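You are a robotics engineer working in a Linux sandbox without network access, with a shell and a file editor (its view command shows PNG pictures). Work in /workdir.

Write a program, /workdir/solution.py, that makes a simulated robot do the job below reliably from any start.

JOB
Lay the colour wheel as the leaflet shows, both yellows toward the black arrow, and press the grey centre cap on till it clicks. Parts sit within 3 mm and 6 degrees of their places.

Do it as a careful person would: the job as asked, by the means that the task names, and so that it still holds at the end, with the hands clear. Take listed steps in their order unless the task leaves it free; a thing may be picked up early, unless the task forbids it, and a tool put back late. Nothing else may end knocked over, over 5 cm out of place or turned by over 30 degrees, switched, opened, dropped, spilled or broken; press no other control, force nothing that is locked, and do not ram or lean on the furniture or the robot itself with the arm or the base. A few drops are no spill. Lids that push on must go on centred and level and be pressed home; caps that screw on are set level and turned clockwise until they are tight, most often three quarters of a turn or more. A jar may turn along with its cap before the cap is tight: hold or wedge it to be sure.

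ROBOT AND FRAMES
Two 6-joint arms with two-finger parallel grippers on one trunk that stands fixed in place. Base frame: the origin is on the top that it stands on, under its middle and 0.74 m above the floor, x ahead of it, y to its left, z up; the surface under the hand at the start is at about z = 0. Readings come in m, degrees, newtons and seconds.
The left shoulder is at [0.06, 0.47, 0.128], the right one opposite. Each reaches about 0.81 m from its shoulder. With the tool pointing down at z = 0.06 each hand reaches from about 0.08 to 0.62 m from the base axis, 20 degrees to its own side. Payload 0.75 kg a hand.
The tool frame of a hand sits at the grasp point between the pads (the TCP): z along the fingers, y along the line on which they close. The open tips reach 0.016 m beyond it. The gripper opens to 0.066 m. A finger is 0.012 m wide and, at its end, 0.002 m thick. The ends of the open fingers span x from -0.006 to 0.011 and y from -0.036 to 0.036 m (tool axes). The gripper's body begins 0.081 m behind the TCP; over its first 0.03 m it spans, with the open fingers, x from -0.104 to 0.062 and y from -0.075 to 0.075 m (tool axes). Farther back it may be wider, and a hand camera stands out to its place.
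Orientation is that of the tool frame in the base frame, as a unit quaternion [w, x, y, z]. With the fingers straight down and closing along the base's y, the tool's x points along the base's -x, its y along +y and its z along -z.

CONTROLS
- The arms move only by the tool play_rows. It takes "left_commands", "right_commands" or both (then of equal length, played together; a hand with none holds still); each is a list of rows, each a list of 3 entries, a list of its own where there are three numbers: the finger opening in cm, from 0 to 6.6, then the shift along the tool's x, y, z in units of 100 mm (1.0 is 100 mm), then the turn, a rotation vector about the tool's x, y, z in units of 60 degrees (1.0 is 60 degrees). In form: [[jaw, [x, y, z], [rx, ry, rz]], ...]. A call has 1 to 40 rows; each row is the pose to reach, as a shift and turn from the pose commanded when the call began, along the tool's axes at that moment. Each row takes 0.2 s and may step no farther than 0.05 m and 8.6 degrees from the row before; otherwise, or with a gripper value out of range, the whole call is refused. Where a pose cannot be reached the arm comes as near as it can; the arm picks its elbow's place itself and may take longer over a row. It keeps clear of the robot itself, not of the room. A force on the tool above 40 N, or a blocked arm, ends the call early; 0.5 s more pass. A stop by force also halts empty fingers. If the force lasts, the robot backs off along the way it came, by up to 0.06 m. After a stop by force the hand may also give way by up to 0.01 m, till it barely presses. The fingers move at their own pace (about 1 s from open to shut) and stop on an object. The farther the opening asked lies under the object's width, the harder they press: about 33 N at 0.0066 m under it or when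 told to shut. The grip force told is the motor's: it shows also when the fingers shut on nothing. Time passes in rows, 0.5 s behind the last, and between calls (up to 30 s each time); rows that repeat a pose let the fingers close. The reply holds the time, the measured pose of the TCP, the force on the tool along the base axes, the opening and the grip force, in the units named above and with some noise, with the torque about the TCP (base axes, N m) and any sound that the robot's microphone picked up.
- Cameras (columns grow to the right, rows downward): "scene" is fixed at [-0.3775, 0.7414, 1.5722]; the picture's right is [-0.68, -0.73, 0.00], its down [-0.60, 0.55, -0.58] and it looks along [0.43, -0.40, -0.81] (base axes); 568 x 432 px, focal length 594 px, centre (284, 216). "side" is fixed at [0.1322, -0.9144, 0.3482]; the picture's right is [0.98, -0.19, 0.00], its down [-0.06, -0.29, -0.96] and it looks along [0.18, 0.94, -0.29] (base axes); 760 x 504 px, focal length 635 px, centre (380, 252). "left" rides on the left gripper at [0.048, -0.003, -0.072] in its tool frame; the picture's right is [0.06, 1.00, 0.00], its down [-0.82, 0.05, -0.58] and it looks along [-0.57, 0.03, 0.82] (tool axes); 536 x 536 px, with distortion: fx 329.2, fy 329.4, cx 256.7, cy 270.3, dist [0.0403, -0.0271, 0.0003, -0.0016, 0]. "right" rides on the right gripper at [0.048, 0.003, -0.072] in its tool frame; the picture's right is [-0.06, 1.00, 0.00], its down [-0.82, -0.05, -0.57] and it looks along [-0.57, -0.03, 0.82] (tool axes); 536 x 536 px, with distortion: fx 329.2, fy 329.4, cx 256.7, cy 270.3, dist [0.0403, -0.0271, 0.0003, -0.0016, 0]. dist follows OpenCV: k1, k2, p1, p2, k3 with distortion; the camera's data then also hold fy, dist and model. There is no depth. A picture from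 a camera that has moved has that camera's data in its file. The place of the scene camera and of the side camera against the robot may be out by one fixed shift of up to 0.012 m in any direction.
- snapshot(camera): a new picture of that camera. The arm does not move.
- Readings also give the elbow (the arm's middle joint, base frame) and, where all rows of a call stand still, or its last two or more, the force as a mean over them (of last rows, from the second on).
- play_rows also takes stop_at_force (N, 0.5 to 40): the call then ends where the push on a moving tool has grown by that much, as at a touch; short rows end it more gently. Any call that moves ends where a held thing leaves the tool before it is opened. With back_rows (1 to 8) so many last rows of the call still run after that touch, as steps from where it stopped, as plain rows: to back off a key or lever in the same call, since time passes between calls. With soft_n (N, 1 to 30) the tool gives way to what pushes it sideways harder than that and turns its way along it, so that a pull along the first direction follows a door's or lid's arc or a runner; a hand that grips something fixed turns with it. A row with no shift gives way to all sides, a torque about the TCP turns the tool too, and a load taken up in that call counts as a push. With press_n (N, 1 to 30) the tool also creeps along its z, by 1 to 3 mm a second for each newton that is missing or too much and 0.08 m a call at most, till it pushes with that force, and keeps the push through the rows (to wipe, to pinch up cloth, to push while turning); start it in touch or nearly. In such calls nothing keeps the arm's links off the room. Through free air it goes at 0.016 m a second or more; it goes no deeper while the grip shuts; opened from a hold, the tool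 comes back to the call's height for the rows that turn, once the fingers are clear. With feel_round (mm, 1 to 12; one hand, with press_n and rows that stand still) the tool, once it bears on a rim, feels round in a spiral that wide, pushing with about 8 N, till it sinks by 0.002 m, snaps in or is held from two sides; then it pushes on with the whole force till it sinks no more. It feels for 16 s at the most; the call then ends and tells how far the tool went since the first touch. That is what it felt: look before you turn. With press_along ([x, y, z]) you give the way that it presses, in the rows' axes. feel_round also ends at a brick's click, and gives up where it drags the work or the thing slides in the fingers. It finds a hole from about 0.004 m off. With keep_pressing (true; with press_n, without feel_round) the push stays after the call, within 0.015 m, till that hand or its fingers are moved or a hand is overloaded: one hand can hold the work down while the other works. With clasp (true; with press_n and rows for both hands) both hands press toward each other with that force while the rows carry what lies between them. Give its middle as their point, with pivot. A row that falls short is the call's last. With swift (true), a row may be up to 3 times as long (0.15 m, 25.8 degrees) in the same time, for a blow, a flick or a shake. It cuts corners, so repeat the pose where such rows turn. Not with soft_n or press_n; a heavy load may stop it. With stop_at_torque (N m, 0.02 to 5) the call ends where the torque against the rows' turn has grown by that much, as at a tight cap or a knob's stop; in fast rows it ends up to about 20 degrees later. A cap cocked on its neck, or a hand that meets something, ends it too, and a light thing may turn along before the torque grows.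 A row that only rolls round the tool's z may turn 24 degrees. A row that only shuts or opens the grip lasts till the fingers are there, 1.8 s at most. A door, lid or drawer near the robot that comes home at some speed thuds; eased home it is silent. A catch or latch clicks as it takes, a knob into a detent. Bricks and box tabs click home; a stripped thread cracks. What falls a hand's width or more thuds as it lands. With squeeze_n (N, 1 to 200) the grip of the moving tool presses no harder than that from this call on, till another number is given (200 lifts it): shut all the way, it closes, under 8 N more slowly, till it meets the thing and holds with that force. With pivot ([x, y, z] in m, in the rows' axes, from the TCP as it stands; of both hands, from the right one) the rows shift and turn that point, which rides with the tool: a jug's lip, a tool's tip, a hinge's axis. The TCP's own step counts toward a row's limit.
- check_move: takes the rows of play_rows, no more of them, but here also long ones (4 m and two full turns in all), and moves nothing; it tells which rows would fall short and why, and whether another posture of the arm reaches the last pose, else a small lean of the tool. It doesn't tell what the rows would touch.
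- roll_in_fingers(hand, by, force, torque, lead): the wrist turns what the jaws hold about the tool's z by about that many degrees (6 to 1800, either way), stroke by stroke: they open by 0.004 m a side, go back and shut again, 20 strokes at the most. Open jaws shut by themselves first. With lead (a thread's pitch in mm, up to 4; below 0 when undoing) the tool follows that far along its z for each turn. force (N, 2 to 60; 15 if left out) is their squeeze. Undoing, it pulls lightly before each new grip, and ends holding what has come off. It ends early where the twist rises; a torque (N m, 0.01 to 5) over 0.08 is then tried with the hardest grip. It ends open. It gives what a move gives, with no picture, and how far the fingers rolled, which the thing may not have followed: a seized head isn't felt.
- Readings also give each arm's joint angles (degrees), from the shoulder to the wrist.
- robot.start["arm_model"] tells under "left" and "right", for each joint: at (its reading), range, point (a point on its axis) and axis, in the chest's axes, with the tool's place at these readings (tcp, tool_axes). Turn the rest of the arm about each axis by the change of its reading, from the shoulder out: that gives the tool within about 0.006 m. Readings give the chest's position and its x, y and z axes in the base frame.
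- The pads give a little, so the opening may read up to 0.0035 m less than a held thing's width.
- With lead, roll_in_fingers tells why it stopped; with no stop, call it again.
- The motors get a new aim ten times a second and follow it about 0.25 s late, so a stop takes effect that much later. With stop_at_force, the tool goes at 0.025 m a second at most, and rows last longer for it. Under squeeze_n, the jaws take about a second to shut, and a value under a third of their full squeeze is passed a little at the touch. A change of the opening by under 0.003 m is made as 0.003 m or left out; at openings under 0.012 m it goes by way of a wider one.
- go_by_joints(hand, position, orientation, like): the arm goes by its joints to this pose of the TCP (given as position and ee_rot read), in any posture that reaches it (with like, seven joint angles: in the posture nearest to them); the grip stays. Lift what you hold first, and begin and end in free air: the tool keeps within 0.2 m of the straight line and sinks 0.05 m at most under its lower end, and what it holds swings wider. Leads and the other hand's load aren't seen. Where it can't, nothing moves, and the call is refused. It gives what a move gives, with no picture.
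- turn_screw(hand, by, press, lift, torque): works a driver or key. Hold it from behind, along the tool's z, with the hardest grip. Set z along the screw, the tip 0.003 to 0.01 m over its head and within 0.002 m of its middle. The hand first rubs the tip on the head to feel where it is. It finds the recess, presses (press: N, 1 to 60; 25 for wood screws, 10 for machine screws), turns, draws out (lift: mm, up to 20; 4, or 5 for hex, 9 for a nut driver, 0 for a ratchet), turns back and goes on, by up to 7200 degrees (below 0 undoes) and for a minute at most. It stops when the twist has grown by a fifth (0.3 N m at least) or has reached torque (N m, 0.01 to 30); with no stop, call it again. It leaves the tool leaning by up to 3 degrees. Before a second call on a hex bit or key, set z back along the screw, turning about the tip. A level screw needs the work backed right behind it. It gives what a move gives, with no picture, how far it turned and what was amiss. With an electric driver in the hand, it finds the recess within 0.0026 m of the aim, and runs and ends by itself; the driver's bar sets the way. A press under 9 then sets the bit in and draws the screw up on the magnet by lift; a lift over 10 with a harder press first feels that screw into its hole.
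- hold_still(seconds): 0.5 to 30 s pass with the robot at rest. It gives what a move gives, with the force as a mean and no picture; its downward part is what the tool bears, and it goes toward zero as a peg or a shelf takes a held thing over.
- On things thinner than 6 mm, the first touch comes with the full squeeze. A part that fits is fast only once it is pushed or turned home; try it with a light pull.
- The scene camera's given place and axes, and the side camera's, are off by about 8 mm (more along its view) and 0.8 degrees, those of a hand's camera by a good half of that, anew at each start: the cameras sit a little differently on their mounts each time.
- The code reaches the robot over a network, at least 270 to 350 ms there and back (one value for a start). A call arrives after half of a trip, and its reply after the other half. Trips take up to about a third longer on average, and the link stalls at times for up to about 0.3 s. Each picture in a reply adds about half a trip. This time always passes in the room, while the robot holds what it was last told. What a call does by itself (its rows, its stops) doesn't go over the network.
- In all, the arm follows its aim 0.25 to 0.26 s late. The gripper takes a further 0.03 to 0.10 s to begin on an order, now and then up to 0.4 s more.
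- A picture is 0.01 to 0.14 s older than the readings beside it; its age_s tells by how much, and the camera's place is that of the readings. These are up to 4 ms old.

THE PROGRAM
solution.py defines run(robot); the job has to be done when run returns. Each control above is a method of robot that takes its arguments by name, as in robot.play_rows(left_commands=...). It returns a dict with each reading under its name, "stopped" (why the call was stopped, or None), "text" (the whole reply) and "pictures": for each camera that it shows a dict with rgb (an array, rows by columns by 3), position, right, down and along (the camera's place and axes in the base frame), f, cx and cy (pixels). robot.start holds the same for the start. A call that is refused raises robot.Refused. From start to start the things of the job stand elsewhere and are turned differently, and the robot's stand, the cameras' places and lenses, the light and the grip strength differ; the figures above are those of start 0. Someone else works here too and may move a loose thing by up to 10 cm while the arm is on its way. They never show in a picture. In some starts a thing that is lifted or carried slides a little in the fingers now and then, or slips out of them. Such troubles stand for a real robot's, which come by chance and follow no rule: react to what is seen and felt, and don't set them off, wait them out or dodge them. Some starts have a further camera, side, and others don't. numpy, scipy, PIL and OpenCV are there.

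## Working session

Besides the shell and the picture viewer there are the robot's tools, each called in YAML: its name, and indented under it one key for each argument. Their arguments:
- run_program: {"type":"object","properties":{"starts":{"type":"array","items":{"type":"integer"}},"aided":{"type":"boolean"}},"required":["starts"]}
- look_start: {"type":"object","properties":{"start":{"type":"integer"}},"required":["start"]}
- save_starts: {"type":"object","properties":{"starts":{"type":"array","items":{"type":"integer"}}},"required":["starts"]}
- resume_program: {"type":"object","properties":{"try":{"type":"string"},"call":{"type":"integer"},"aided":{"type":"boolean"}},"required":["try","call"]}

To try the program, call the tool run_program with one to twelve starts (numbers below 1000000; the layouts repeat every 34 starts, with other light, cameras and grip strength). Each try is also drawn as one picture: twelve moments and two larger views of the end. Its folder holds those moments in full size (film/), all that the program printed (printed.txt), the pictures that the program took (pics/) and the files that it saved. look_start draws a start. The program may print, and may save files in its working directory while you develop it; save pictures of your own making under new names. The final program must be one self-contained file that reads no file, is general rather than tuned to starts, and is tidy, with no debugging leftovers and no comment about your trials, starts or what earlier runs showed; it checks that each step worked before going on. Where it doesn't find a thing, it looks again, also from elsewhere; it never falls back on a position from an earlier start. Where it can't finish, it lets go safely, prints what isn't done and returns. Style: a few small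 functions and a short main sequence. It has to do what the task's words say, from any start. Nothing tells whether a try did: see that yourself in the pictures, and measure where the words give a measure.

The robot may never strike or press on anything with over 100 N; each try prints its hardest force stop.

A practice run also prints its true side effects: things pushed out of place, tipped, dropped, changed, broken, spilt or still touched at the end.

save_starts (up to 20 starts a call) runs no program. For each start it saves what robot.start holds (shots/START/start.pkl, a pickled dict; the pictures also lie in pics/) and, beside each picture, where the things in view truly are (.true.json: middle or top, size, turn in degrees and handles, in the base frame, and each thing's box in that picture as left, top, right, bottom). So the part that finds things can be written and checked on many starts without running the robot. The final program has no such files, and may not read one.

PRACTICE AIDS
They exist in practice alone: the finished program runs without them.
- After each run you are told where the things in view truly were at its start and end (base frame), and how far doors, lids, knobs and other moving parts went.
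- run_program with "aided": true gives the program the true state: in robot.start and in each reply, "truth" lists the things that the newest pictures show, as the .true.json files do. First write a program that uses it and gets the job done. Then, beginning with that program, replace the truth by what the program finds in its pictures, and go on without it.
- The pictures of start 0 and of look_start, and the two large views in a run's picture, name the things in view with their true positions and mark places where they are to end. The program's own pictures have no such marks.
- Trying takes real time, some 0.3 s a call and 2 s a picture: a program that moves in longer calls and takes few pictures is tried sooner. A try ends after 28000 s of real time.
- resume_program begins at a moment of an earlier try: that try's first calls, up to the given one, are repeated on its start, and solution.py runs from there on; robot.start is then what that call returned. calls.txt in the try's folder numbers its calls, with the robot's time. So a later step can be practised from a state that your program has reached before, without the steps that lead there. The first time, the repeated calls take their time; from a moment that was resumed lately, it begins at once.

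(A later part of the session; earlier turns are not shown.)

```bash
cd /workdir && for r in runs/021_*; do grep -E "^(FAIL|search|RESULT|OUT)|seen" $r/log.txt | sed 's/  */ /g' | cut -c1-200; sed -n '/^grey cap/,$p' $r/log.txt | sed 's/  */ /g' | grep -v "^ board" | cut -c1-200; done
```

```text
 seen 53 [ 0.7 0.18 -3.27 -0.22 -0.08 0.2 ] abs [375.05 318.83 -1.85]
OUT yellow kite 0 True [ 0.49 0.56 0.49 -1.29 -1.48 0.07]
RESULT 58 yellow kite [ 0.16 0.89 1.01 0.42 -0.38 0.17] 0.77 1.3
 seen 59 [ 0.67 -0.57 -1.86 -0.22 0.09 0.08] abs [440.54 560.26 -2.46]
OUT red kite 0 True [-1.35 0.44 1.77 0.27 0.52 0.35]
RESULT 64 red kite [ 0.25 -0.1 -0.29 0.48 -0.61 0.04] 0.77 0.0
 seen 65 [-0.66 -0.09 -3.2 0. -0.15 -0.04] abs [223.17 530.66 -0.61]
OUT blue kite 0 True [-1.01 -0.44 1.12 0.29 -0.22 -0.09]
RESULT 70 blue kite [-0.9 -0.32 1.09 0.55 -0.1 0.07] 0.87 1.4
 seen 71 [ 3.08 -1.12 -0.62 -0.03 -0.06 0. ] abs [608.99 308.11 1.79]
FAIL grey cap Setback('it is not seen in the hand') 77 .066|right_grasp_force: 0.1|right_joint angles: [-30.8, -3.0, 0.0, 81.0, 4.4, 117.6, 2.3]|right_elbow: [0.098, -0.4919, 0.4309]|left joints allow
search grey cap left 0 [77, 78, 79, 80, 81] [609.99 303.09 1.3 0.02 -0.01 -0.01]
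FAIL grey cap Setback('it is not where it was') 83 _gap: 0.066|right_grasp_force: 0.0|right_joint angles: [-30.8, -3.0, 0.0, 81.0, 4.4, 117.6, 2.3]|right_elbow: [0.098, -0.4919, 0.4309]|left joints al
search grey cap left 0 [83, 84, 85, 86, 87] [610.46 302.89 1.22 0.01 0. -0. ]
FAIL grey cap Setback('it is not where it was') 89 _gap: 0.066|right_grasp_force: 0.1|right_joint angles: [-30.8, -3.0, 0.0, 81.0, 4.4, 117.6, 2.3]|right_elbow: [0.098, -0.4919, 0.4309]|left joints al
search grey cap left 0 [89, 90, 91, 92, 93] [610.43 303.23 0.96 0.03 0. 0.01]
FAIL grey cap Setback('it is not where it was') 95 _gap: 0.066|right_grasp_force: 0.1|right_joint angles: [-30.8, -3.0, 0.0, 81.0, 4.4, 117.6, 2.3]|right_elbow: [0.098, -0.4919, 0.4309]|left joints al
search grey cap left 0 [95, 96, 97, 98, 99] [610.36 302.69 1.15 0.02 -0.01 -0.06]
FAIL grey cap Setback('it is not where it was') 101 _gap: 0.066|right_grasp_force: 0.1|right_joint angles: [-30.8, -3.0, 0.0, 81.0, 4.4, 117.6, 2.3]|right_elbow: [0.098, -0.4919, 0.4309]|left joints a
search grey cap left 0 [101, 102, 103, 104, 105] [610.77 301.95 0.81 -0. -0. -0.09]
FAIL grey cap Setback('it is not where it was') 107 _gap: 0.066|right_grasp_force: 0.0|right_joint angles: [-30.8, -3.0, 0.0, 81.0, 4.4, 117.6, 2.3]|right_elbow: [0.098, -0.4919, 0.4309]|left joints a
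search grey cap left 0 [107, 108, 109, 110, 111] [610.5 301.71 1.28 -0. 0.01 -0.04]
FAIL grey cap Setback('it is not where it was') 113 _gap: 0.066|right_grasp_force: 0.0|right_joint angles: [-30.8, -3.0, 0.0, 81.0, 4.4, 117.6, 2.3]|right_elbow: [0.098, -0.4919, 0.4309]|left joints a
search grey cap left 0 [113, 114, 115, 116, 117] [610.21 303.19 1.44 0.01 0. -0.02]
FAIL grey cap Setback('it is not where it was') 119 _gap: 0.066|right_grasp_force: 0.1|right_joint angles: [-30.8, -3.0, 0.0, 81.0, 4.4, 117.6, 2.3]|right_elbow: [0.098, -0.4919, 0.4309]|left joints a
search grey cap left 0 [119, 120, 121, 122, 123] [610.47 302.94 0.94 0.02 0. -0.02]
FAIL grey cap Setback('it is not where it was') 125 _gap: 0.066|right_grasp_force: 0.0|right_joint angles: [-30.8, -3.0, 0.0, 81.0, 4.4, 117.6, 2.3]|right_elbow: [0.098, -0.4919, 0.4309]|left joints a
search grey cap left 0 [125, 126, 127, 128, 129] [610.99 302.81 0.61 0. 0.01 -0.04]
FAIL grey cap Setback('it is not where it was') 131 _gap: 0.066|right_grasp_force: 0.0|right_joint angles: [-30.8, -3.0, 0.0, 81.0, 4.4, 117.6, 2.3]|right_elbow: [0.098, -0.4919, 0.4309]|left joints a
grey cap left True [163.13 -67.57 11.41] [-44. 40. 73. -8. 66. -85.]
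 seen 71 [ 3.08 -1.12 -0.62 -0.03 -0.06 0. ] abs [608.99 308.11 1.79]
 gap 0.0223 23.7 [ 1. -0.71 -0.1 0.07 -0.01 0.06]
 held 72 [ 1.24 -0.84 0.35 -0.01 -0.01 -0. ] 0.65
 held 73 [ 0.4 0.15 0.74 -0.02 -0.02 -0. ] 0.96
 part in seat [ 1.07 1.07 30.16 -0.62 0.39 0.35]
 held 74 [ 0.07 -0.02 0.16 -0.01 0. 0. ] 0.92
 part in seat [ 0.4 -0.38 35.6 -0.08 0.15 0.36]
 low [ 0.96 0.31 18.47 -0.01 -0.03 -0.11]
 low [ 1.64 0.65 18.85 0.05 -0.22 0.31]
 low [ 0.56 -0.1 17.97 -0.01 -0.03 -0.11]
 held 75 [-0.01 0. 0.08 -0.01 0.01 -0. ] 1.00
 part in seat [ 0.75 -0.86 18.26 -0.05 -0.06 0.3 ]
 sunk [-0.04 3.9 11.77 0.1 -0.06 0.39] []
 held 76 [ 0.17 -0.09 -0.02 0. 0. -0. ] 0.33
FAIL grey cap Setback('it is not seen in the hand') 77 .066|right_grasp_force: 0.1|right_joint angles: [-30.8, -3.0, 0.0, 81.0, 4.4, 117.6, 2.3]|right_elbow: [0.098, -0.4919, 0.4309]|left joints allow
search grey cap left 0 [77, 78, 79, 80, 81] [609.99 303.09 1.3 0.02 -0.01 -0.01]
grey cap left True [147.88 -85.38 20.78] [-41. 44. 68. -15. 73. -65.]
FAIL grey cap Setback('it is not where it was') 83 _gap: 0.066|right_grasp_force: 0.0|right_joint angles: [-30.8, -3.0, 0.0, 81.0, 4.4, 117.6, 2.3]|right_elbow: [0.098, -0.4919, 0.4309]|left joints al
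search grey cap left 0 [83, 84, 85, 86, 87] [610.46 302.89 1.22 0.01 0. -0. ]
grey cap left True [147.88 -85.38 20.78] [-41. 44. 68. -15. 73. -65.]
FAIL grey cap Setback('it is not where it was') 89 _gap: 0.066|right_grasp_force: 0.1|right_joint angles: [-30.8, -3.0, 0.0, 81.0, 4.4, 117.6, 2.3]|right_elbow: [0.098, -0.4919, 0.4309]|left joints al
search grey cap left 0 [89, 90, 91, 92, 93] [610.43 303.23 0.96 0.03 0. 0.01]
grey cap left True [147.88 -85.38 20.78] [-41. 44. 68. -15. 73. -65.]
FAIL grey cap Setback('it is not where it was') 95 _gap: 0.066|right_grasp_force: 0.1|right_joint angles: [-30.8, -3.0, 0.0, 81.0, 4.4, 117.6, 2.3]|right_elbow: [0.098, -0.4919, 0.4309]|left joints al
search grey cap left 0 [95, 96, 97, 98, 99] [610.36 302.69 1.15 0.02 -0.01 -0.06]
grey cap left True [147.88 -85.38 20.78] [-41. 44. 68. -15. 73. -65.]
FAIL grey cap Setback('it is not where it was') 101 _gap: 0.066|right_grasp_force: 0.1|right_joint angles: [-30.8, -3.0, 0.0, 81.0, 4.4, 117.6, 2.3]|right_elbow: [0.098, -0.4919, 0.4309]|left joints a
search grey cap left 0 [101, 102, 103, 104, 105] [610.77 301.95 0.81 -0. -0. -0.09]
grey cap left True [147.88 -85.38 20.78] [-41. 44. 68. -15. 73. -65.]
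FAIL grey cap Setback('it is not where it was') 107 _gap: 0.066|right_grasp_force: 0.0|right_joint angles: [-30.8, -3.0, 0.0, 81.0, 4.4, 117.6, 2.3]|right_elbow: [0.098, -0.4919, 0.4309]|left joints a
search grey cap left 0 [107, 108, 109, 110, 111] [610.5 301.71 1.28 -0. 0.01 -0.04]
grey cap left True [147.88 -85.38 20.78] [-41. 44. 68. -15. 73. -65.]
FAIL grey cap Setback('it is not where it was') 113 _gap: 0.066|right_grasp_force: 0.0|right_joint angles: [-30.8, -3.0, 0.0, 81.0, 4.4, 117.6, 2.3]|right_elbow: [0.098, -0.4919, 0.4309]|left joints a
search grey cap left 0 [113, 114, 115, 116, 117] [610.21 303.19 1.44 0.01 0. -0.02]
grey cap left True [147.88 -85.38 20.78] [-41. 44. 68. -15. 73. -65.]
FAIL grey cap Setback('it is not where it was') 119 _gap: 0.066|right_grasp_force: 0.1|right_joint angles: [-30.8, -3.0, 0.0, 81.0, 4.4, 117.6, 2.3]|right_elbow: [0.098, -0.4919, 0.4309]|left joints a
search grey cap left 0 [119, 120, 121, 122, 123] [610.47 302.94 0.94 0.02 0. -0.02]
grey cap left True [147.88 -85.38 20.78] [-41. 44. 68. -15. 73. -65.]
FAIL grey cap Setback('it is not where it was') 125 _gap: 0.066|right_grasp_force: 0.0|right_joint angles: [-30.8, -3.0, 0.0, 81.0, 4.4, 117.6, 2.3]|right_elbow: [0.098, -0.4919, 0.4309]|left joints a
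search grey cap left 0 [125, 126, 127, 128, 129] [610.99 302.81 0.61 0. 0.01 -0.04]
grey cap left True [147.88 -85.38 20.78] [-41. 44. 68. -15. 73. -65.]
FAIL grey cap Setback('it is not where it was') 131 _gap: 0.066|right_grasp_force: 0.0|right_joint angles: [-30.8, -3.0, 0.0, 81.0, 4.4, 117.6, 2.3]|right_elbow: [0.098, -0.4919, 0.4309]|left joints a
 seen 53 [ 0.23 0.97 -1.23 0.1 -0.15 0.38] abs [448.13 411.53 -0.79]
 seen 55 [ 0.12 -0.28 -0.9 0.06 -0.14 -0.11] abs [159.13 -60.26 -0.9 ]
OUT yellow kite 0 True [ 0.57 0.24 -0.15 0.16 -0.42 -0.15]
RESULT 60 yellow kite [ 0.33 0.61 0.4 -0.13 -1.09 -0.19] 0.96 1.0
 seen 61 [-1.37 1.24 1.73 -0.02 0.13 0.1 ] abs [511.95 270.38 -2.12]
 seen 63 [ 0.8 -0.52 -2.17 -0. 0.01 0.04] abs [159.92 -60.1 -2.17]
OUT red kite 0 True [-0.34 0.07 2.44 0.94 2.29 -0.01]
RESULT 68 red kite [-0.26 -0.02 1.77 1.25 0.53 0.31] 0.85 2.5
 seen 69 [ 0.29 0.46 -4.47 -0.06 -0.16 0.15] abs [456.11 134.92 -1.62]
 seen 71 [ 0.88 -0.64 -0.45 0.25 0.08 -0.31] abs [158.59 -59.93 -0.45]
OUT blue kite 0 True [ 0.33 -0.03 0.65 0.3 0.47 0.31]
RESULT 76 blue kite [ 0.04 -0.15 0.72 0. 0.23 0.39] 0.76 0.8
FAIL grey cap Setback('it is not where it was') 78 0.0656|right_grasp_force: 0.0|right_joint angles: [-29.7, -6.1, 0.0, 84.9, -0.1, 114.7, 0.8]|right_elbow: [0.084, -0.4841, 0.4329]|left joints allow 
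search grey cap left 0 [78, 79, 80, 81, 82] [533.47 180.86 1.67 0.01 0.01 -0.02]
FAIL grey cap Setback('it is not where it was') 84 0.0656|right_grasp_force: 0.1|right_joint angles: [-29.8, -6.4, 0.0, 84.7, -0.1, 114.8, 0.8]|right_elbow: [0.0819, -0.4831, 0.433]|left joints allow 
search grey cap left 0 [84, 85, 86, 87, 88] [533.92 180.86 0.95 -0.01 0.02 -0.03]
FAIL grey cap Setback('it is not where it was') 90 0.0656|right_grasp_force: 0.0|right_joint angles: [-29.8, -6.5, 0.0, 84.6, 0.0, 114.8, 0.8]|right_elbow: [0.0819, -0.4819, 0.4332]|left joints allow 
search grey cap left 0 [90, 91, 92, 93, 94] [533.85 180.9 1.32 0.02 0. 0.03]
 seen 95 [ 4.11 -3.31 5.36 -0.07 -0.06 0.12] abs [537.96 177.59 6.68]
FAIL grey cap Setback('it is not where it was') 98 .0656|right_grasp_force: 0.1|right_joint angles: [80.0, 27.6, 0.0, 78.2, -0.5, 72.5, 155.4]|right_elbow: [0.0928, -0.2811, 0.3659]|right joints allow
search grey cap right 0 [98, 99, 100, 101, 102] [159.74 -6.73 1.49 -0.01 -0.04 -0.01]
FAIL grey cap Setback('it is not where it was') 104 0.066|right_grasp_force: 0.0|right_joint angles: [79.6, 26.4, 0.0, 80.8, -0.4, 70.9, 80.5]|right_elbow: [0.0939, -0.2859, 0.3701]|right joints allow
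search grey cap right 0 [104, 105, 106, 107, 108] [160.06 -6.33 1.01 -0. -0.03 -0.04]
FAIL grey cap Setback('it is not where it was') 110 : 0.066|right_grasp_force: 0.1|right_joint angles: [80.3, 26.8, 0.0, 79.8, -0.5, 71.5, 81.1]|right_elbow: [0.0919, -0.2839, 0.369]|right joints allo
search grey cap right 0 [110, 111, 112, 113, 114] [160.78 -7.31 1.11 0. -0.05 -0. ]
FAIL grey cap Setback('it is not where it was') 116 0.066|right_grasp_force: 0.1|right_joint angles: [79.9, 26.7, 0.0, 80.3, -0.4, 71.2, 80.4]|right_elbow: [0.0931, -0.2849, 0.3689]|right joints allow
search grey cap right 0 [116, 117, 118, 119, 120] [161.13 -6.75 0.67 0. -0.04 -0.05]
FAIL grey cap Setback('it is not where it was') 122 0.066|right_grasp_force: 0.0|right_joint angles: [79.5, 27.1, 0.0, 79.7, -0.6, 71.3, 80.3]|right_elbow: [0.0949, -0.2828, 0.3679]|right joints allow
search grey cap right 0 [122, 123, 124, 125, 126] [160.35 -6.03 0.72 -0.01 -0.05 -0.04]
FAIL grey cap Setback('it is not where it was') 128 : 0.066|right_grasp_force: 0.2|right_joint angles: [79.9, 27.2, 0.0, 79.4, -0.5, 71.7, 80.6]|right_elbow: [0.0928, -0.2829, 0.368]|right joints allo
grey cap left False [-155.88 90. 0. ] [-78. 44. 72. 4. 69. 14.]
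FAIL grey cap Setback('it is not where it was') 78 0.0656|right_grasp_force: 0.0|right_joint angles: [-29.7, -6.1, 0.0, 84.9, -0.1, 114.7, 0.8]|right_elbow: [0.084, -0.4841, 0.4329]|left joints allow 
search grey cap left 0 [78, 79, 80, 81, 82] [533.47 180.86 1.67 0.01 0.01 -0.02]
grey cap left False [-155.88 90. 0. ] [-78. 44. 72. 4. 69. 14.]
FAIL grey cap Setback('it is not where it was') 84 0.0656|right_grasp_force: 0.1|right_joint angles: [-29.8, -6.4, 0.0, 84.7, -0.1, 114.8, 0.8]|right_elbow: [0.0819, -0.4831, 0.433]|left joints allow 
search grey cap left 0 [84, 85, 86, 87, 88] [533.92 180.86 0.95 -0.01 0.02 -0.03]
grey cap left False [-155.88 90. 0. ] [-78. 44. 72. 4. 69. 14.]
FAIL grey cap Setback('it is not where it was') 90 0.0656|right_grasp_force: 0.0|right_joint angles: [-29.8, -6.5, 0.0, 84.6, 0.0, 114.8, 0.8]|right_elbow: [0.0819, -0.4819, 0.4332]|left joints allow 
search grey cap left 0 [90, 91, 92, 93, 94] [533.85 180.9 1.32 0.02 0. 0.03]
grey cap left False [-155.88 90. 0. ] [-78. 44. 72. 4. 69. 14.]
 seen 95 [ 4.11 -3.31 5.36 -0.07 -0.06 0.12] abs [537.96 177.59 6.68]
 gap 0.022 30.0 [ 0.44 0.23 -0.84 0.12 0.09 0.04]
 held 96 [ 1.11 -2.12 -0.1 0. 0. -0. ] 0.58
grey cap right True [-166.3 68.88 0. ] [47. 53. 49. -0. 76. 4.]
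FAIL grey cap Setback('it is not where it was') 98 .0656|right_grasp_force: 0.1|right_joint angles: [80.0, 27.6, 0.0, 78.2, -0.5, 72.5, 155.4]|right_elbow: [0.0928, -0.2811, 0.3659]|right joints allow
search grey cap right 0 [98, 99, 100, 101, 102] [159.74 -6.73 1.49 -0.01 -0.04 -0.01]
grey cap right True [ 0. 180. 0.] [ 47. 52. 51. -0. 75. 139.]
FAIL grey cap Setback('it is not where it was') 104 0.066|right_grasp_force: 0.0|right_joint angles: [79.6, 26.4, 0.0, 80.8, -0.4, 70.9, 80.5]|right_elbow: [0.0939, -0.2859, 0.3701]|right joints allow
search grey cap right 0 [104, 105, 106, 107, 108] [160.06 -6.33 1.01 -0. -0.03 -0.04]
grey cap right True [ 0. 180. 0.] [ 47. 52. 51. -0. 75. 139.]
FAIL grey cap Setback('it is not where it was') 110 : 0.066|right_grasp_force: 0.1|right_joint angles: [80.3, 26.8, 0.0, 79.8, -0.5, 71.5, 81.1]|right_elbow: [0.0919, -0.2839, 0.369]|right joints allo
search grey cap right 0 [110, 111, 112, 113, 114] [160.78 -7.31 1.11 0. -0.05 -0. ]
grey cap right True [ 0. 180. 0.] [ 47. 52. 51. -0. 75. 139.]
FAIL grey cap Setback('it is not where it was') 116 0.066|right_grasp_force: 0.1|right_joint angles: [79.9, 26.7, 0.0, 80.3, -0.4, 71.2, 80.4]|right_elbow: [0.0931, -0.2849, 0.3689]|right joints allow
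search grey cap right 0 [116, 117, 118, 119, 120] [161.13 -6.75 0.67 0. -0.04 -0.05]
grey cap right True [ 0. 180. 0.] [ 47. 52. 51. -0. 75. 139.]
FAIL grey cap Setback('it is not where it was') 122 0.066|right_grasp_force: 0.0|right_joint angles: [79.5, 27.1, 0.0, 79.7, -0.6, 71.3, 80.3]|right_elbow: [0.0949, -0.2828, 0.3679]|right joints allow
search grey cap right 0 [122, 123, 124, 125, 126] [160.35 -6.03 0.72 -0.01 -0.05 -0.04]
grey cap right True [ 0. 180. 0.] [ 47. 52. 51. -0. 75. 139.]
FAIL grey cap Setback('it is not where it was') 128 : 0.066|right_grasp_force: 0.2|right_joint angles: [79.9, 27.2, 0.0, 79.4, -0.5, 71.7, 80.6]|right_elbow: [0.0928, -0.2829, 0.368]|right joints allo
```

```bash
cd /workdir && ls && wc -l src/*.py && cat src/a_*.py src/b_*.py
```

```text
__pycache__
dev
mk.sh
pics
runs
shots
solution.py
src
start0
tools_up.py
v
  125 src/a_geometry.py
   89 src/b_things.py
  126 src/c_camera.py
  198 src/d_arm.py
  140 src/e_board.py
  108 src/f_finding.py
  112 src/g_table.py
   94 src/h_planning.py
  117 src/i_handling.py
  124 src/j_seating.py
   86 src/k_main.py
 1319 total
"""Lay the colour wheel as the leaflet shows and press the centre cap on.

The arms first calibrate themselves on the board's pocket pattern. Every part is then found by its
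outline, taken by its knob, dipped into its pocket with one corner first, and checked by the camera.
"""
from collections import namedtuple
from functools import cache, cached_property
from itertools import compress, count, cycle, islice, product

import cv2
import numpy as np
from scipy.optimize import linear_sum_assignment
from scipy.spatial.transform import Rotation

X, Y, Z = np.eye(3)


# ---------------------------------------------------------------- poses (4 x 4; metres, degrees)

def turn(axis, degrees):
    return pose(cv2.Rodrigues(np.asarray(axis) * np.radians(degrees))[0])


def pose(rotation=np.eye(3), position=(0, 0, 0)):
    T = np.eye(4)
    T[:3, :3], T[:3, 3] = rotation, position
    return T


def shift(x=0.0, y=0.0, z=0.0):
    return pose(position=(x, y, z))


def flat(x, y, yaw, z=0.0):
    return shift(x, y, z) @ turn(Z, yaw)


def level(T, z):
    return flat(*T[:2, 3], yaw_of(T), z)


def inv(T):
    return pose(T[:3, :3].T, -T[:3, :3].T @ T[:3, 3])


def apply(T, points):
    return np.asarray(points) @ T[:3, :3].T + T[:3, 3]


def from_vector(v):
    return shift(*v[:3]) @ turn(v[3:], 1.0)


def to_vector(T):
    return np.r_[T[:3, 3], Rotation.from_matrix(T[:3, :3]).as_rotvec(degrees=True)]


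def yaw_of(T):
    return np.degrees(np.arctan2(T[1, 0], T[0, 0]))


def tilt_of(T):
    return np.degrees(np.arccos(np.clip(T[2, 2], -1, 1)))


def wrap(degrees):
    return (degrees + 180) % 360 - 180


def unit(v):
    return v / (np.linalg.norm(v, axis=-1, keepdims=True) + 1e-12)


def distance(A, B):
    """Horizontal distance between two poses."""
    return np.linalg.norm(A[:2, 3] - B[:2, 3])


def slopes(function, x):
    return np.stack([(function(x + 0.05 * e) - function(x - 0.05 * e)) / 0.1 for e in np.eye(len(x))], 1)


def at_height(points, z):
    return np.c_[points, np.full(len(points), z)]


def polar(radius, degrees):
    a = np.radians(np.atleast_1d(degrees))
    return np.c_[np.cos(a), np.sin(a)] * np.reshape(radius, (-1, 1))


def outward(outline):
    """Unit normals of the sides of an anticlockwise outline."""
    side = unit(np.roll(outline, -1, 0) - outline)
    return np.c_[side[:, 1], -side[:, 0]]


def inset(outline, by):
    after = outward(outline)
    before = np.roll(after, 1, 0)
    return outline - by * (after + before) / (1 + (after * before).sum(1, keepdims=True))


def edges_of(outline, z, step=0.002):
    """Evenly spread points on an outline at height z, each with the direction of its side."""
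    edges = []
    for a, b in zip(at_height(outline, z), at_height(np.roll(outline, -1, 0), z)):
        n = max(1, round(np.linalg.norm(b - a) / step))
        edges.append(np.c_[a + np.outer(np.arange(1, n + 1) / (n + 1), b - a), np.tile(unit(b - a), (n, 1))])
    return np.vstack(edges)


def moved(T, edges):
    return np.c_[apply(T, edges[:, :3]), edges[:, 3:] @ T[:3, :3].T]


def facing(edges, eye):
    """Above zero for the edges of upright sides that are turned toward the eye."""
    return np.cross(unit(eye - edges[:, :3]), edges[:, 3:])[:, 2]


def prism(outline, low, high):
    return np.vstack([at_height(outline, low), at_height(outline, high)])


# ---------------------------------------------------------------- the kit

# The board's frame lies on its top, at the pin, with y toward the arrow.
BOARD_HALF, BOARD_TOP, POCKET_DEPTH, PIN_TOP = 0.1352, 0.020, 0.006, 0.018
SQUARE = polar(BOARD_HALF * 2 ** 0.5, [45, 135, 225, 315])
PIN = prism(polar(0.003, range(0, 360, 45)), 0, PIN_TOP)
ARROW = np.array([[0, 0.1245, 0], [-0.002, 0.1235, 0], [0.002, 0.1235, 0], [0, 0.126, 0]])
KNOB = polar(0.00645, range(0, 360, 15))


class Shape:
    """A flat part with a knob. Its frame lies under the knob, with y away from the pin."""
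    thick, height, width, grip, yaws = 0.010, 0.027, 0.013, 0.0195, range(0, 360, 6)
    slack = (0.002, 0.002, 1.5, 3)

    def __init__(self, cell, radius, leading):
        self.radius = radius
        self.outline, self.pocket = inset(cell, 0.0027) - [0, radius], inset(cell, 0.0022) - [0, radius]
        self.size = np.linalg.norm(self.outline, axis=1).max()
        self.top, self.foot = edges_of(self.outline, self.thick), edges_of(self.outline, 0)
        self.rim = edges_of(self.pocket, POCKET_DEPTH, 0.003)
        self.body, self.knob = prism(self.outline, 0, self.thick), prism(KNOB, self.thick, self.height)
        self.face = edges_of(inset(self.outline, 0.003), self.thick)[:, :3]
        ways = unit(self.pocket - self.outline)
        self.corners = [flat(*self.outline[i], np.degrees(np.arctan2(*ways[i, ::-1]))) for i in leading]

    def solids(self, T):
        return [apply(T, self.body), apply(T, self.knob)]

    def edges(self, view, T):
        """The edges that the view can show of this shape at pose T."""
        eye = view.eye(T)
        side = facing(self.top, eye) * self.thick * view.lens["f"] / np.linalg.norm(eye)
        body = np.vstack([self.top[(side < 0.7) | (side > 3.5)], self.foot[side >= 0.7]])
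        body = body[view.shows(apply(T, body[:, :3]), [apply(T, self.knob)])]
        knob = cylinder_edges(KNOB, self.thick, self.height - 0.0017, eye)
        return np.vstack([body, knob[view.shows(apply(T, knob[:, :3]))]])


class Cap:
    """The round centre cap. Its frame lies in its underside."""
    thick, height, width, grip, yaws = 0.0145, 0.017, 0.022, 0.0105, [0]
    radius, size, slack = 0, width / 2, (0.002, 0.001, 0.3, 0.01)
    outline = polar(size, range(0, 360, 10))
    top, body = edges_of(outline, thick), prism(outline, 0, height)
    face = at_height(polar(0.005, range(0, 360, 20)), height)

    def solids(self, T):
        return [apply(T, self.body)]

    def edges(self, view, T):
        edges = cylinder_edges(self.outline, 0, self.thick, view.eye(T))
        return edges[view.shows(apply(T, edges[:, :3]))]


def cylinder_edges(circle, low, high, eye):
    near, far = edges_of(circle, low), edges_of(circle, high)
    beside = unit(np.array([-eye[1], eye[0]])) * np.linalg.norm(circle[0])
    sides = [[*(s * beside), z, 0, 0, s] for s in (1, -1) for z in np.linspace(low, high, 7)[1:-1]]
    sides = sides if np.hypot(*eye[:2]) > 0.2 * eye[2] else []
    return np.vstack([near[facing(near, eye) > 0], far[facing(far, eye) < 0], *sides])


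KITE = Shape(polar([0, 0.0386, 0.0772, 0.0386], [0, 30, 90, 150]), 0.0363, (1, 3))
TRIANGLE = Shape(polar(0.0772, [30, 90, 150]), 0.0555, (1,))
SEGMENT = Shape(polar([0.0793] + [0.1172] * 5 + [0.0793], [75, 75, 82.5, 90, 97.5, 105, 105]), 0.0915, (0, 1, 5, 6))
CAP = Cap()

# The leaflet's wheel, clockwise from the arrow: each colour's name and hue.
HUES = {"yellow": 53, "amber": 39, "orange": 23, "scarlet": 9, "red": -1, "magenta": -30, "violet": -78,
        "indigo": -116, "blue": -142, "teal": -180, "green": 134, "lime": 82}
RING = list(HUES)


class Part:
    def __init__(self, colour, kind, shape, clockwise=0, sunk=POCKET_DEPTH):
        self.name, self.colour, self.shape = f"{colour} {kind}", colour, shape
        self.seat = turn(Z, -clockwise) @ shift(0, shape.radius, -sunk)
        self.pose, self.seated = None, False


def list_steps():
    """The leaflet's steps: the inner six, the ring of twelve, the cap."""
    kites = [Part(RING[i], "kite", KITE, 30 * i) for i in (0, 4, 8)]
    triangles = [Part(RING[i], "triangle", TRIANGLE, 30 * i) for i in (2, 6, 10)]
    ring = [Part(colour, "segment", SEGMENT, 30 * i) for i, colour in enumerate(RING)]
    return kites + triangles, ring, [Part("grey", "cap", CAP, sunk=POCKET_DEPTH - Shape.thick)]
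```

```bash
cd /workdir && cat src/c_*.py src/d_*.py
```

```text
# ---------------------------------------------------------------- pictures

class View:
    """A hand camera's picture, the place it was taken from and the pixels that the fingers hide."""

    def __init__(self, picture, place, fingers=()):
        self.lens, self.place = picture, place
        self.rgb = cv2.GaussianBlur(picture["rgb"].astype(np.float32), (0, 0), 0.8)
        self.pale = self.rgb.min(2)
        self.hidden = np.ones(self.pale.shape, np.uint8)
        self.hidden[3:-3, 3:-3] = 0
        for finger in fingers:
            self.hidden = self.blot(self.hidden, self.project(finger), 9)

    @cached_property
    def contrast(self):
        """The picture in colours scaled so that wood grain and noise count for little."""
        steps = np.vstack([cv2.Sobel(self.rgb, -1, *d)[self.hidden == 0][::7] / 8 for d in ((1, 0), (0, 1))])
        for _ in range(3):
            W = np.linalg.inv(np.linalg.cholesky(steps.T @ steps / len(steps) + 0.15 * np.eye(3)))
            size = np.linalg.norm(steps @ W.T, axis=1)
            steps = steps[size <= np.percentile(size, 88)]
        return (self.rgb @ W.T).astype(np.float32)

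    def project(self, points):
        P = apply(inv(self.place), points)
        x, y = (P[..., i] / np.maximum(P[..., 2], 1e-3) for i in (0, 1))
        k1, k2, p1, p2, _ = self.lens["dist"]
        r = np.minimum(x * x + y * y, 2.0)
        a, b = np.clip(x, -1.5, 1.5), np.clip(y, -1.5, 1.5)
        u = x * (1 + k1 * r + k2 * r * r) + 2 * p1 * a * b + p2 * (r + 2 * a * a)
        v = y * (1 + k1 * r + k2 * r * r) + 2 * p2 * a * b + p1 * (r + 2 * b * b)
        pixels = np.stack([u * self.lens["f"] + self.lens["cx"], v * self.lens["fy"] + self.lens["cy"]], -1)
        return np.clip(pixels, -9000, 9000).astype(np.float32)

    @staticmethod
    def blot(mask, polygon, margin):
        corners = [np.round(polygon).astype(np.int32)]
        return cv2.polylines(cv2.fillPoly(mask.copy(), corners, 1), corners, True, 1, margin)

    def shows(self, points, solids=()):
        """Which points lie in the picture, clear of the fingers and of these convex solids."""
        mask = self.hidden
        for solid in solids:
            mask = self.blot(mask, cv2.convexHull(self.project(solid))[:, 0], 4)
        u, v = np.moveaxis(np.round(self.project(points)).astype(int), -1, 0)
        return mask[v.clip(0, mask.shape[0] - 1), u.clip(0, mask.shape[1] - 1)] == 0

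    def eye(self, T):
        """The camera's position in the frame T."""
        return apply(inv(T), self.place[:3, 3])

    def colours(self, points):
        return sample(self.rgb, self.project(points)[None])[0]

    def from_above(self, image, T, half, pixel):
        """The xy plane of T drawn to scale (columns along x, rows along y), and where it is seen."""
        steps = np.arange(-round(half / pixel), round(half / pixel) + 1) * pixel
        x, y = np.meshgrid(steps, steps)
        points = apply(T, np.dstack([x, y, 0 * x]))
        return sample(image, self.project(points)), self.shows(points)


def sample(image, pixels):
    pixels = np.ascontiguousarray(pixels, np.float32)
    return cv2.remap(image, pixels, None, cv2.INTER_LINEAR, borderMode=cv2.BORDER_REPLICATE)


def find_edges(view, image, edges, reach):
    """For edges (point, direction), the nearest clear step in the image within reach pixels.

    In a grey image the step has to go to dark on the edge's left. Gives the steps' pixels, the
    edges' normals in the picture and whether a step was found."""
    start = view.project(edges[:, :3]).astype(float)
    along = unit(view.project(edges[:, :3] + 5e-4 * edges[:, 3:]) - start)
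    left = np.c_[along[:, 1], -along[:, 0]]
    s = np.arange(-reach - 1, reach + 1.01, 0.5)
    line = start[:, None] + left[:, None] * s[:, None]
    profile = sum(sample(image, line + k * along[:, None]) for k in (-1.5, 0, 1.5)) / 3
    step = profile[:, :-2] - profile[:, 2:]
    step = np.linalg.norm(step, axis=2) if image.ndim == 3 else step
    before, here, after, s = step[:, :-2], step[:, 1:-1], step[:, 2:], s[2:-2]
    merit = np.where((here >= before) & (here >= after), here, 0) * np.exp(-0.7 * (s / reach) ** 2)
    best = np.arange(len(start)), merit.argmax(1)
    bend = np.minimum(before[best] - 2 * here[best] + after[best], -1e-6)
    offset = s[best[1]] + np.clip(0.25 * (before[best] - after[best]) / bend, -0.5, 0.5)
    return start + left * offset[:, None], left, merit[best] > 2.5


def fit(view, image, guess, model, leeway, reaches=(6, 4, 2.5, 1.5)):
    """The pose near the guess that lays a model's edges on the picture's, and the share that fits.

    model(T) gives the edges to be seen at pose T. leeway holds how far the guess may be off:
    sideways and in height (m), in tilt and in yaw (degrees)."""
    scale = np.repeat(leeway, (2, 1, 2, 1))
    change, share = np.zeros(6), 0.0
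    for reach in reaches:
        T = guess @ from_vector(change * scale)
        edges = model(T)
        if len(edges) < 12:
            return guess, 0.0
        steps, normals, found = find_edges(view, image, moved(T, edges), reach)

        def misses(c):
            return ((view.project(apply(guess @ from_vector(c * scale), edges[:, :3])) - steps) * normals).sum(1)

        J = slopes(misses, change)
        for _ in range(5):
            miss = misses(change)
            weight = found / (1 + (4 * miss / reach) ** 2) ** 2 / (0.4 + reach / 3) ** 2
            change -= np.linalg.solve(J.T @ (J * weight[:, None]) + np.eye(6), J.T @ (weight * miss) + change)
        share = np.mean(found & (abs(misses(change)) < 0.8))
    return guess @ from_vector(change * scale), share


def best_fit(view, image, guess, model, leeway):
    """The best of a fit from close by and of fits from farther off."""
    best = guess, 0.0
    for first in (3, 1, 0):
        found = fit(view, image, guess, model, leeway, (12, 7, 4, 2.5, 2, 1.5)[first:])
        best = found if found[1] > best[1] else best
        if best[1] > 0.93:
            break
    return best


# ---------------------------------------------------------------- the arms

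UPPER_ARM, FOREARM, HAND = 0.3059, 0.3, 0.1997
LOWEST, HIGHEST = np.array([-170, -88, 16, -170, 15, -171]), np.array([170, 79, 162, 170, 122, 171])
OPEN = 0.066
# One finger's outline as the hand camera sees it (tool frame, y from its pad).
FINGER = np.array([[18, 100, -30], [18, 22, -30], [9, 1.5, 16], [9, 0, 16], [-1, 0, 16], [-27, 7, -55],
                   [-27, 100, -55]]) / 1000
# How far an arm may differ from its readings: joint zeros, bending, its base, its camera's mount.
ARM_LEEWAY = np.r_[1.5, 1.5, 1.5, 3, 3, 3, 1, 1, 1, [0.006] * 3, 0.4, 0.4, 0.01, 0.004, 0.004, 0.006, [0.5] * 3]
STIFFNESS = np.radians([63, 220, 320, 50, 115, 7])
QUIVER = np.array([[0.35, 0, 0, 0, 0, 0.3], [0, 0, 0, 0, 0.55, 0], [-0.35, 0, 0, 0, 0, -0.3], [0, 0, 0, 0, -0.55, 0]])
DITHER = np.array([0.65, 2.0, -1.45, 0.7, -0.8, 0.7])


class Stopped(Exception):
    """A move ended before its last row."""


def forward(q):
    elbow = turn(Z, q[0]) @ turn(Y, q[1]) @ shift(z=UPPER_ARM) @ turn(Y, q[2])
    return elbow @ shift(z=FOREARM) @ turn(Z, q[3]) @ turn(Y, q[4]) @ turn(Z, q[5]) @ shift(z=HAND)


def inverse(T):
    """Joint angles for a tool pose in the shoulder's frame; out of reach, the arm is stretched."""
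    wrist = T[:3, 3] - HAND * T[:3, 2]
    elbow = np.arccos(np.clip((wrist @ wrist - UPPER_ARM ** 2 - FOREARM ** 2) / (2 * UPPER_ARM * FOREARM), -1, 1))
    shoulder = (np.arctan2(np.hypot(*wrist[:2]), wrist[2])
                - np.arctan2(FOREARM * np.sin(elbow), UPPER_ARM + FOREARM * np.cos(elbow)))
    q = np.degrees([np.arctan2(wrist[1], wrist[0]), shoulder, elbow])
    W = turn(Y, -q[1] - q[2]) @ turn(Z, -q[0]) @ T
    return np.r_[q, np.degrees([np.arctan2(W[1, 2], W[0, 2]), np.arccos(W[2, 2]), np.arctan2(W[2, 1], -W[2, 0])])]


def short_steps(a, b):
    """Joint angles on the way from a to b, each near enough to the last for one row."""
    for n in count(int(abs(b - a).max() / 8) + 1):
        way = np.linspace(a, b, n + 1)
        steps = np.array([to_vector(inv(forward(p)) @ forward(q)) for p, q in zip(way, way[1:])])
        if np.linalg.norm(steps[:, :3], axis=1).max() < 0.04 and np.linalg.norm(steps[:, 3:], axis=1).max() < 8:
            return way[1:]


def loads(q):
    """The weight on the shoulder, elbow and wrist, as shares of the most they bear."""
    upper, fore, hand = np.sin(np.radians([q[1], q[1] + q[2], q[1] + q[2] + q[4]]))
    return np.array([0.55 * upper + 0.35 * fore + 0.1 * hand, 0.75 * fore + 0.25 * hand, hand])


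def droop(q):
    """By how much the soft joints hang below their command."""
    shoulder, elbow, _ = loads(q)
    return np.array([0, 1.5 * shoulder, 0.55 * elbow, 0, 0, 0])


def friction(q):
    """By how much the moving joints trail their command."""
    return np.array([0.2, 0.3 + 0.7 * loads(q)[0], 0.35, 0.15, 0.3, 0.15])


def drawn_in(q, share):
    """A posture so far on the way to one with the hand high, upright and near the shoulder."""
    return q + share * (np.array([q[0], 5, 88, 0, 87, q[5]]) - q)


def down(x, y, z, yaw, lean=0.0):
    """A tool pose with the fingers down; a lean swings their tips toward the camera's side."""
    return flat(x, y, yaw, z) @ turn(Y, 180 + lean)


def camera_pose(picture):
    axes = np.stack([picture["right"], picture["down"], picture["along"]], 1)
    return pose(Rotation.from_matrix(axes).as_matrix(), picture["position"])


def fingers(tool, gap):
    return [apply(tool, (FINGER + [0, gap / 2, 0]) * [1, side, 1]) for side in (1, -1)]


class Arm:
    """One arm. Joint angles are those of its readings; poses are true ones, once it is calibrated."""

    def __init__(self, robot, hand):
        self.robot, self.hand, self.side = robot, hand, 1 if hand == "left" else -1
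        self.shoulder = shift(0.06, 0.47 * self.side, 0.128)
        self.errors, self.trim, self.jaw = np.zeros(len(ARM_LEEWAY)), np.zeros(6), OPEN
        self.read(robot.start)
        self.mount = inv(self.shoulder @ forward(self.q)) @ camera_pose(robot.start["pictures"][hand])
        self.take_command()

    def bent(self, q, errors):
        bending = errors[6:9] * loads(q)
        return errors[:6] + [0, bending[0], bending[1], 0, bending[2], 0]

    def tool(self, q=None, errors=None):
        q, errors = self.q if q is None else q, self.errors if errors is None else errors
        return self.shoulder @ from_vector(errors[9:15]) @ forward(q + self.bent(q, errors))

    def camera(self, errors=None):
        """The camera's pose in the tool's frame."""
        return self.mount @ from_vector((self.errors if errors is None else errors)[15:])

    def joints(self, T):
        q = inverse(inv(self.shoulder @ from_vector(self.errors[9:15])) @ T)
        q = q - self.bent(q - self.errors[:6], self.errors)
        return q

    def reaches(self, T):
        q = self.joints(T)
        return bool(np.all((q > LOWEST) & (q < HIGHEST)))

    def read(self, reply):
        w, x, y, z = reply[self.hand + "_ee_rot"]
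        self.q = inverse(inv(self.shoulder) @ pose(Rotation.from_quat([x, y, z, w]).as_matrix(),
                                                   reply[self.hand + "_position"]))
        self.gap, self.reply = reply[self.hand + "_finger_gap"], reply

    def take_command(self):
        """Rows count from the pose last commanded: make that a known one, where the arm now is."""
        self.command = self.q - droop(self.q)
        T = self.shoulder @ forward(self.command)
        x, y, z, w = Rotation.from_matrix(T[:3, :3]).as_quat()
        self.read(self.robot.go_by_joints(hand=self.hand, position=T[:3, 3].tolist(), orientation=[w, x, y, z],
                                          like=self.reply[self.hand + "_joint angles"]))

    def play(self, path, **options):
        """Go through these joint angles, a row each, or more rows where the step is long."""
        aims = [self.command] + [q - droop(q) + self.trim for q in path]
        rows = [q for a, b in zip(aims, aims[1:]) for q in short_steps(a, b)]
        for i in range(0, len(rows), 22):
            steps = [to_vector(inv(forward(self.command)) @ forward(q)) for q in rows[i:i + 22]]
            commands = [[self.jaw * 100, (v[:3] * 10).tolist(), (v[3:] / 60).tolist()] for v in steps]
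            self.read(self.robot.play_rows(**{self.hand + "_commands": commands}, **options))
            self.command = rows[i:i + 22][-1]
            if self.reply["stopped"] or "out of reach" in self.reply["text"]:
                reason = self.reply["stopped"] or "out of reach"
                self.take_command()
                raise Stopped(reason)

    def settle(self, T, within=0.002, tries=4):
        """Go to a pose; a fading dither frees the joints from their friction."""
        q = self.joints(T)
        for _ in range(tries):
            self.play([q + DITHER * (-1) ** (k + 1) * (1 - k / 11) for k in range(12)])
            self.trim = np.clip(self.trim + 0.6 * (q - self.q), -1, 1)
            miss = self.tool()[:3, 3] - T[:3, 3]
            if np.linalg.norm(miss * [1, 1, 0.4]) < within:
                return

    def slide(self, T, step=0.006):
        """Go straight to a pose nearby, each joint led by its friction."""
        start = self.tool()
        way = to_vector(inv(start) @ T)
        rows = int(max(np.linalg.norm(way[:3]) / step, np.linalg.norm(way[3:]) / 3)) + 2
        path = np.array([self.joints(start @ from_vector(way * share)) for share in np.linspace(0, 1, rows)])
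        lead = friction(self.q) * np.clip(np.diff(path, axis=0) * rows / 0.2, -1, 1)
        self.play([*path[1:] + lead, path[-1] + lead[-1], path[-1]])

    def pushing(self, T, held, force):
        """The joint command that has a held thing, at pose T, push with a force (N)."""
        q = self.joints(T @ inv(held))
        levers = np.degrees(slopes(lambda q: (self.tool(q) @ held)[:3, 3], q))
        return q + force @ levers / STIFFNESS

    def wriggle(self, path, sinking):
        """Go along a path in touch with something; the base and the wrist quiver against the friction."""
        lead = friction(self.q) * np.clip(np.diff([self.q, *path], axis=0) / 0.03, -1, 1)
        lead[:, 1] = sinking * friction(self.q)[1]
        self.play([*path + lead + [QUIVER[k % 4] for k in range(len(path))], path[-1]])

    def set_jaw(self, opening):
        self.jaw = opening
        self.play([self.command + droop(self.q) - self.trim] * 2)

    def look(self):
        picture = self.robot.snapshot(camera=self.hand)["pictures"][self.hand]
        self.q = inverse(inv(self.shoulder) @ camera_pose(picture) @ inv(self.mount))
        return View(picture, self.tool() @ self.camera(), fingers(self.tool(), self.gap))

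    def around(self, heading, radius, z, lean=0.0):
        """A pose at a heading (outward from straight ahead) and distance from the shoulder."""
        x, y = self.shoulder[:2, 3] + polar(radius, heading * self.side)[0]
        return down(x, y, z, heading * self.side, lean)

    def swing(self, T):
        """Go to a pose by the joints and come to rest."""
        self.play([self.joints(T)] * 3)

    def rise(self):
        """From low over the table, draw the hand up and in."""
        if self.tool()[2, 3] < 0.15:
            self.play([drawn_in(self.q, 0.7)])

    def park(self):
        self.swing(self.around(30, 0.28, 0.3, 15))
```

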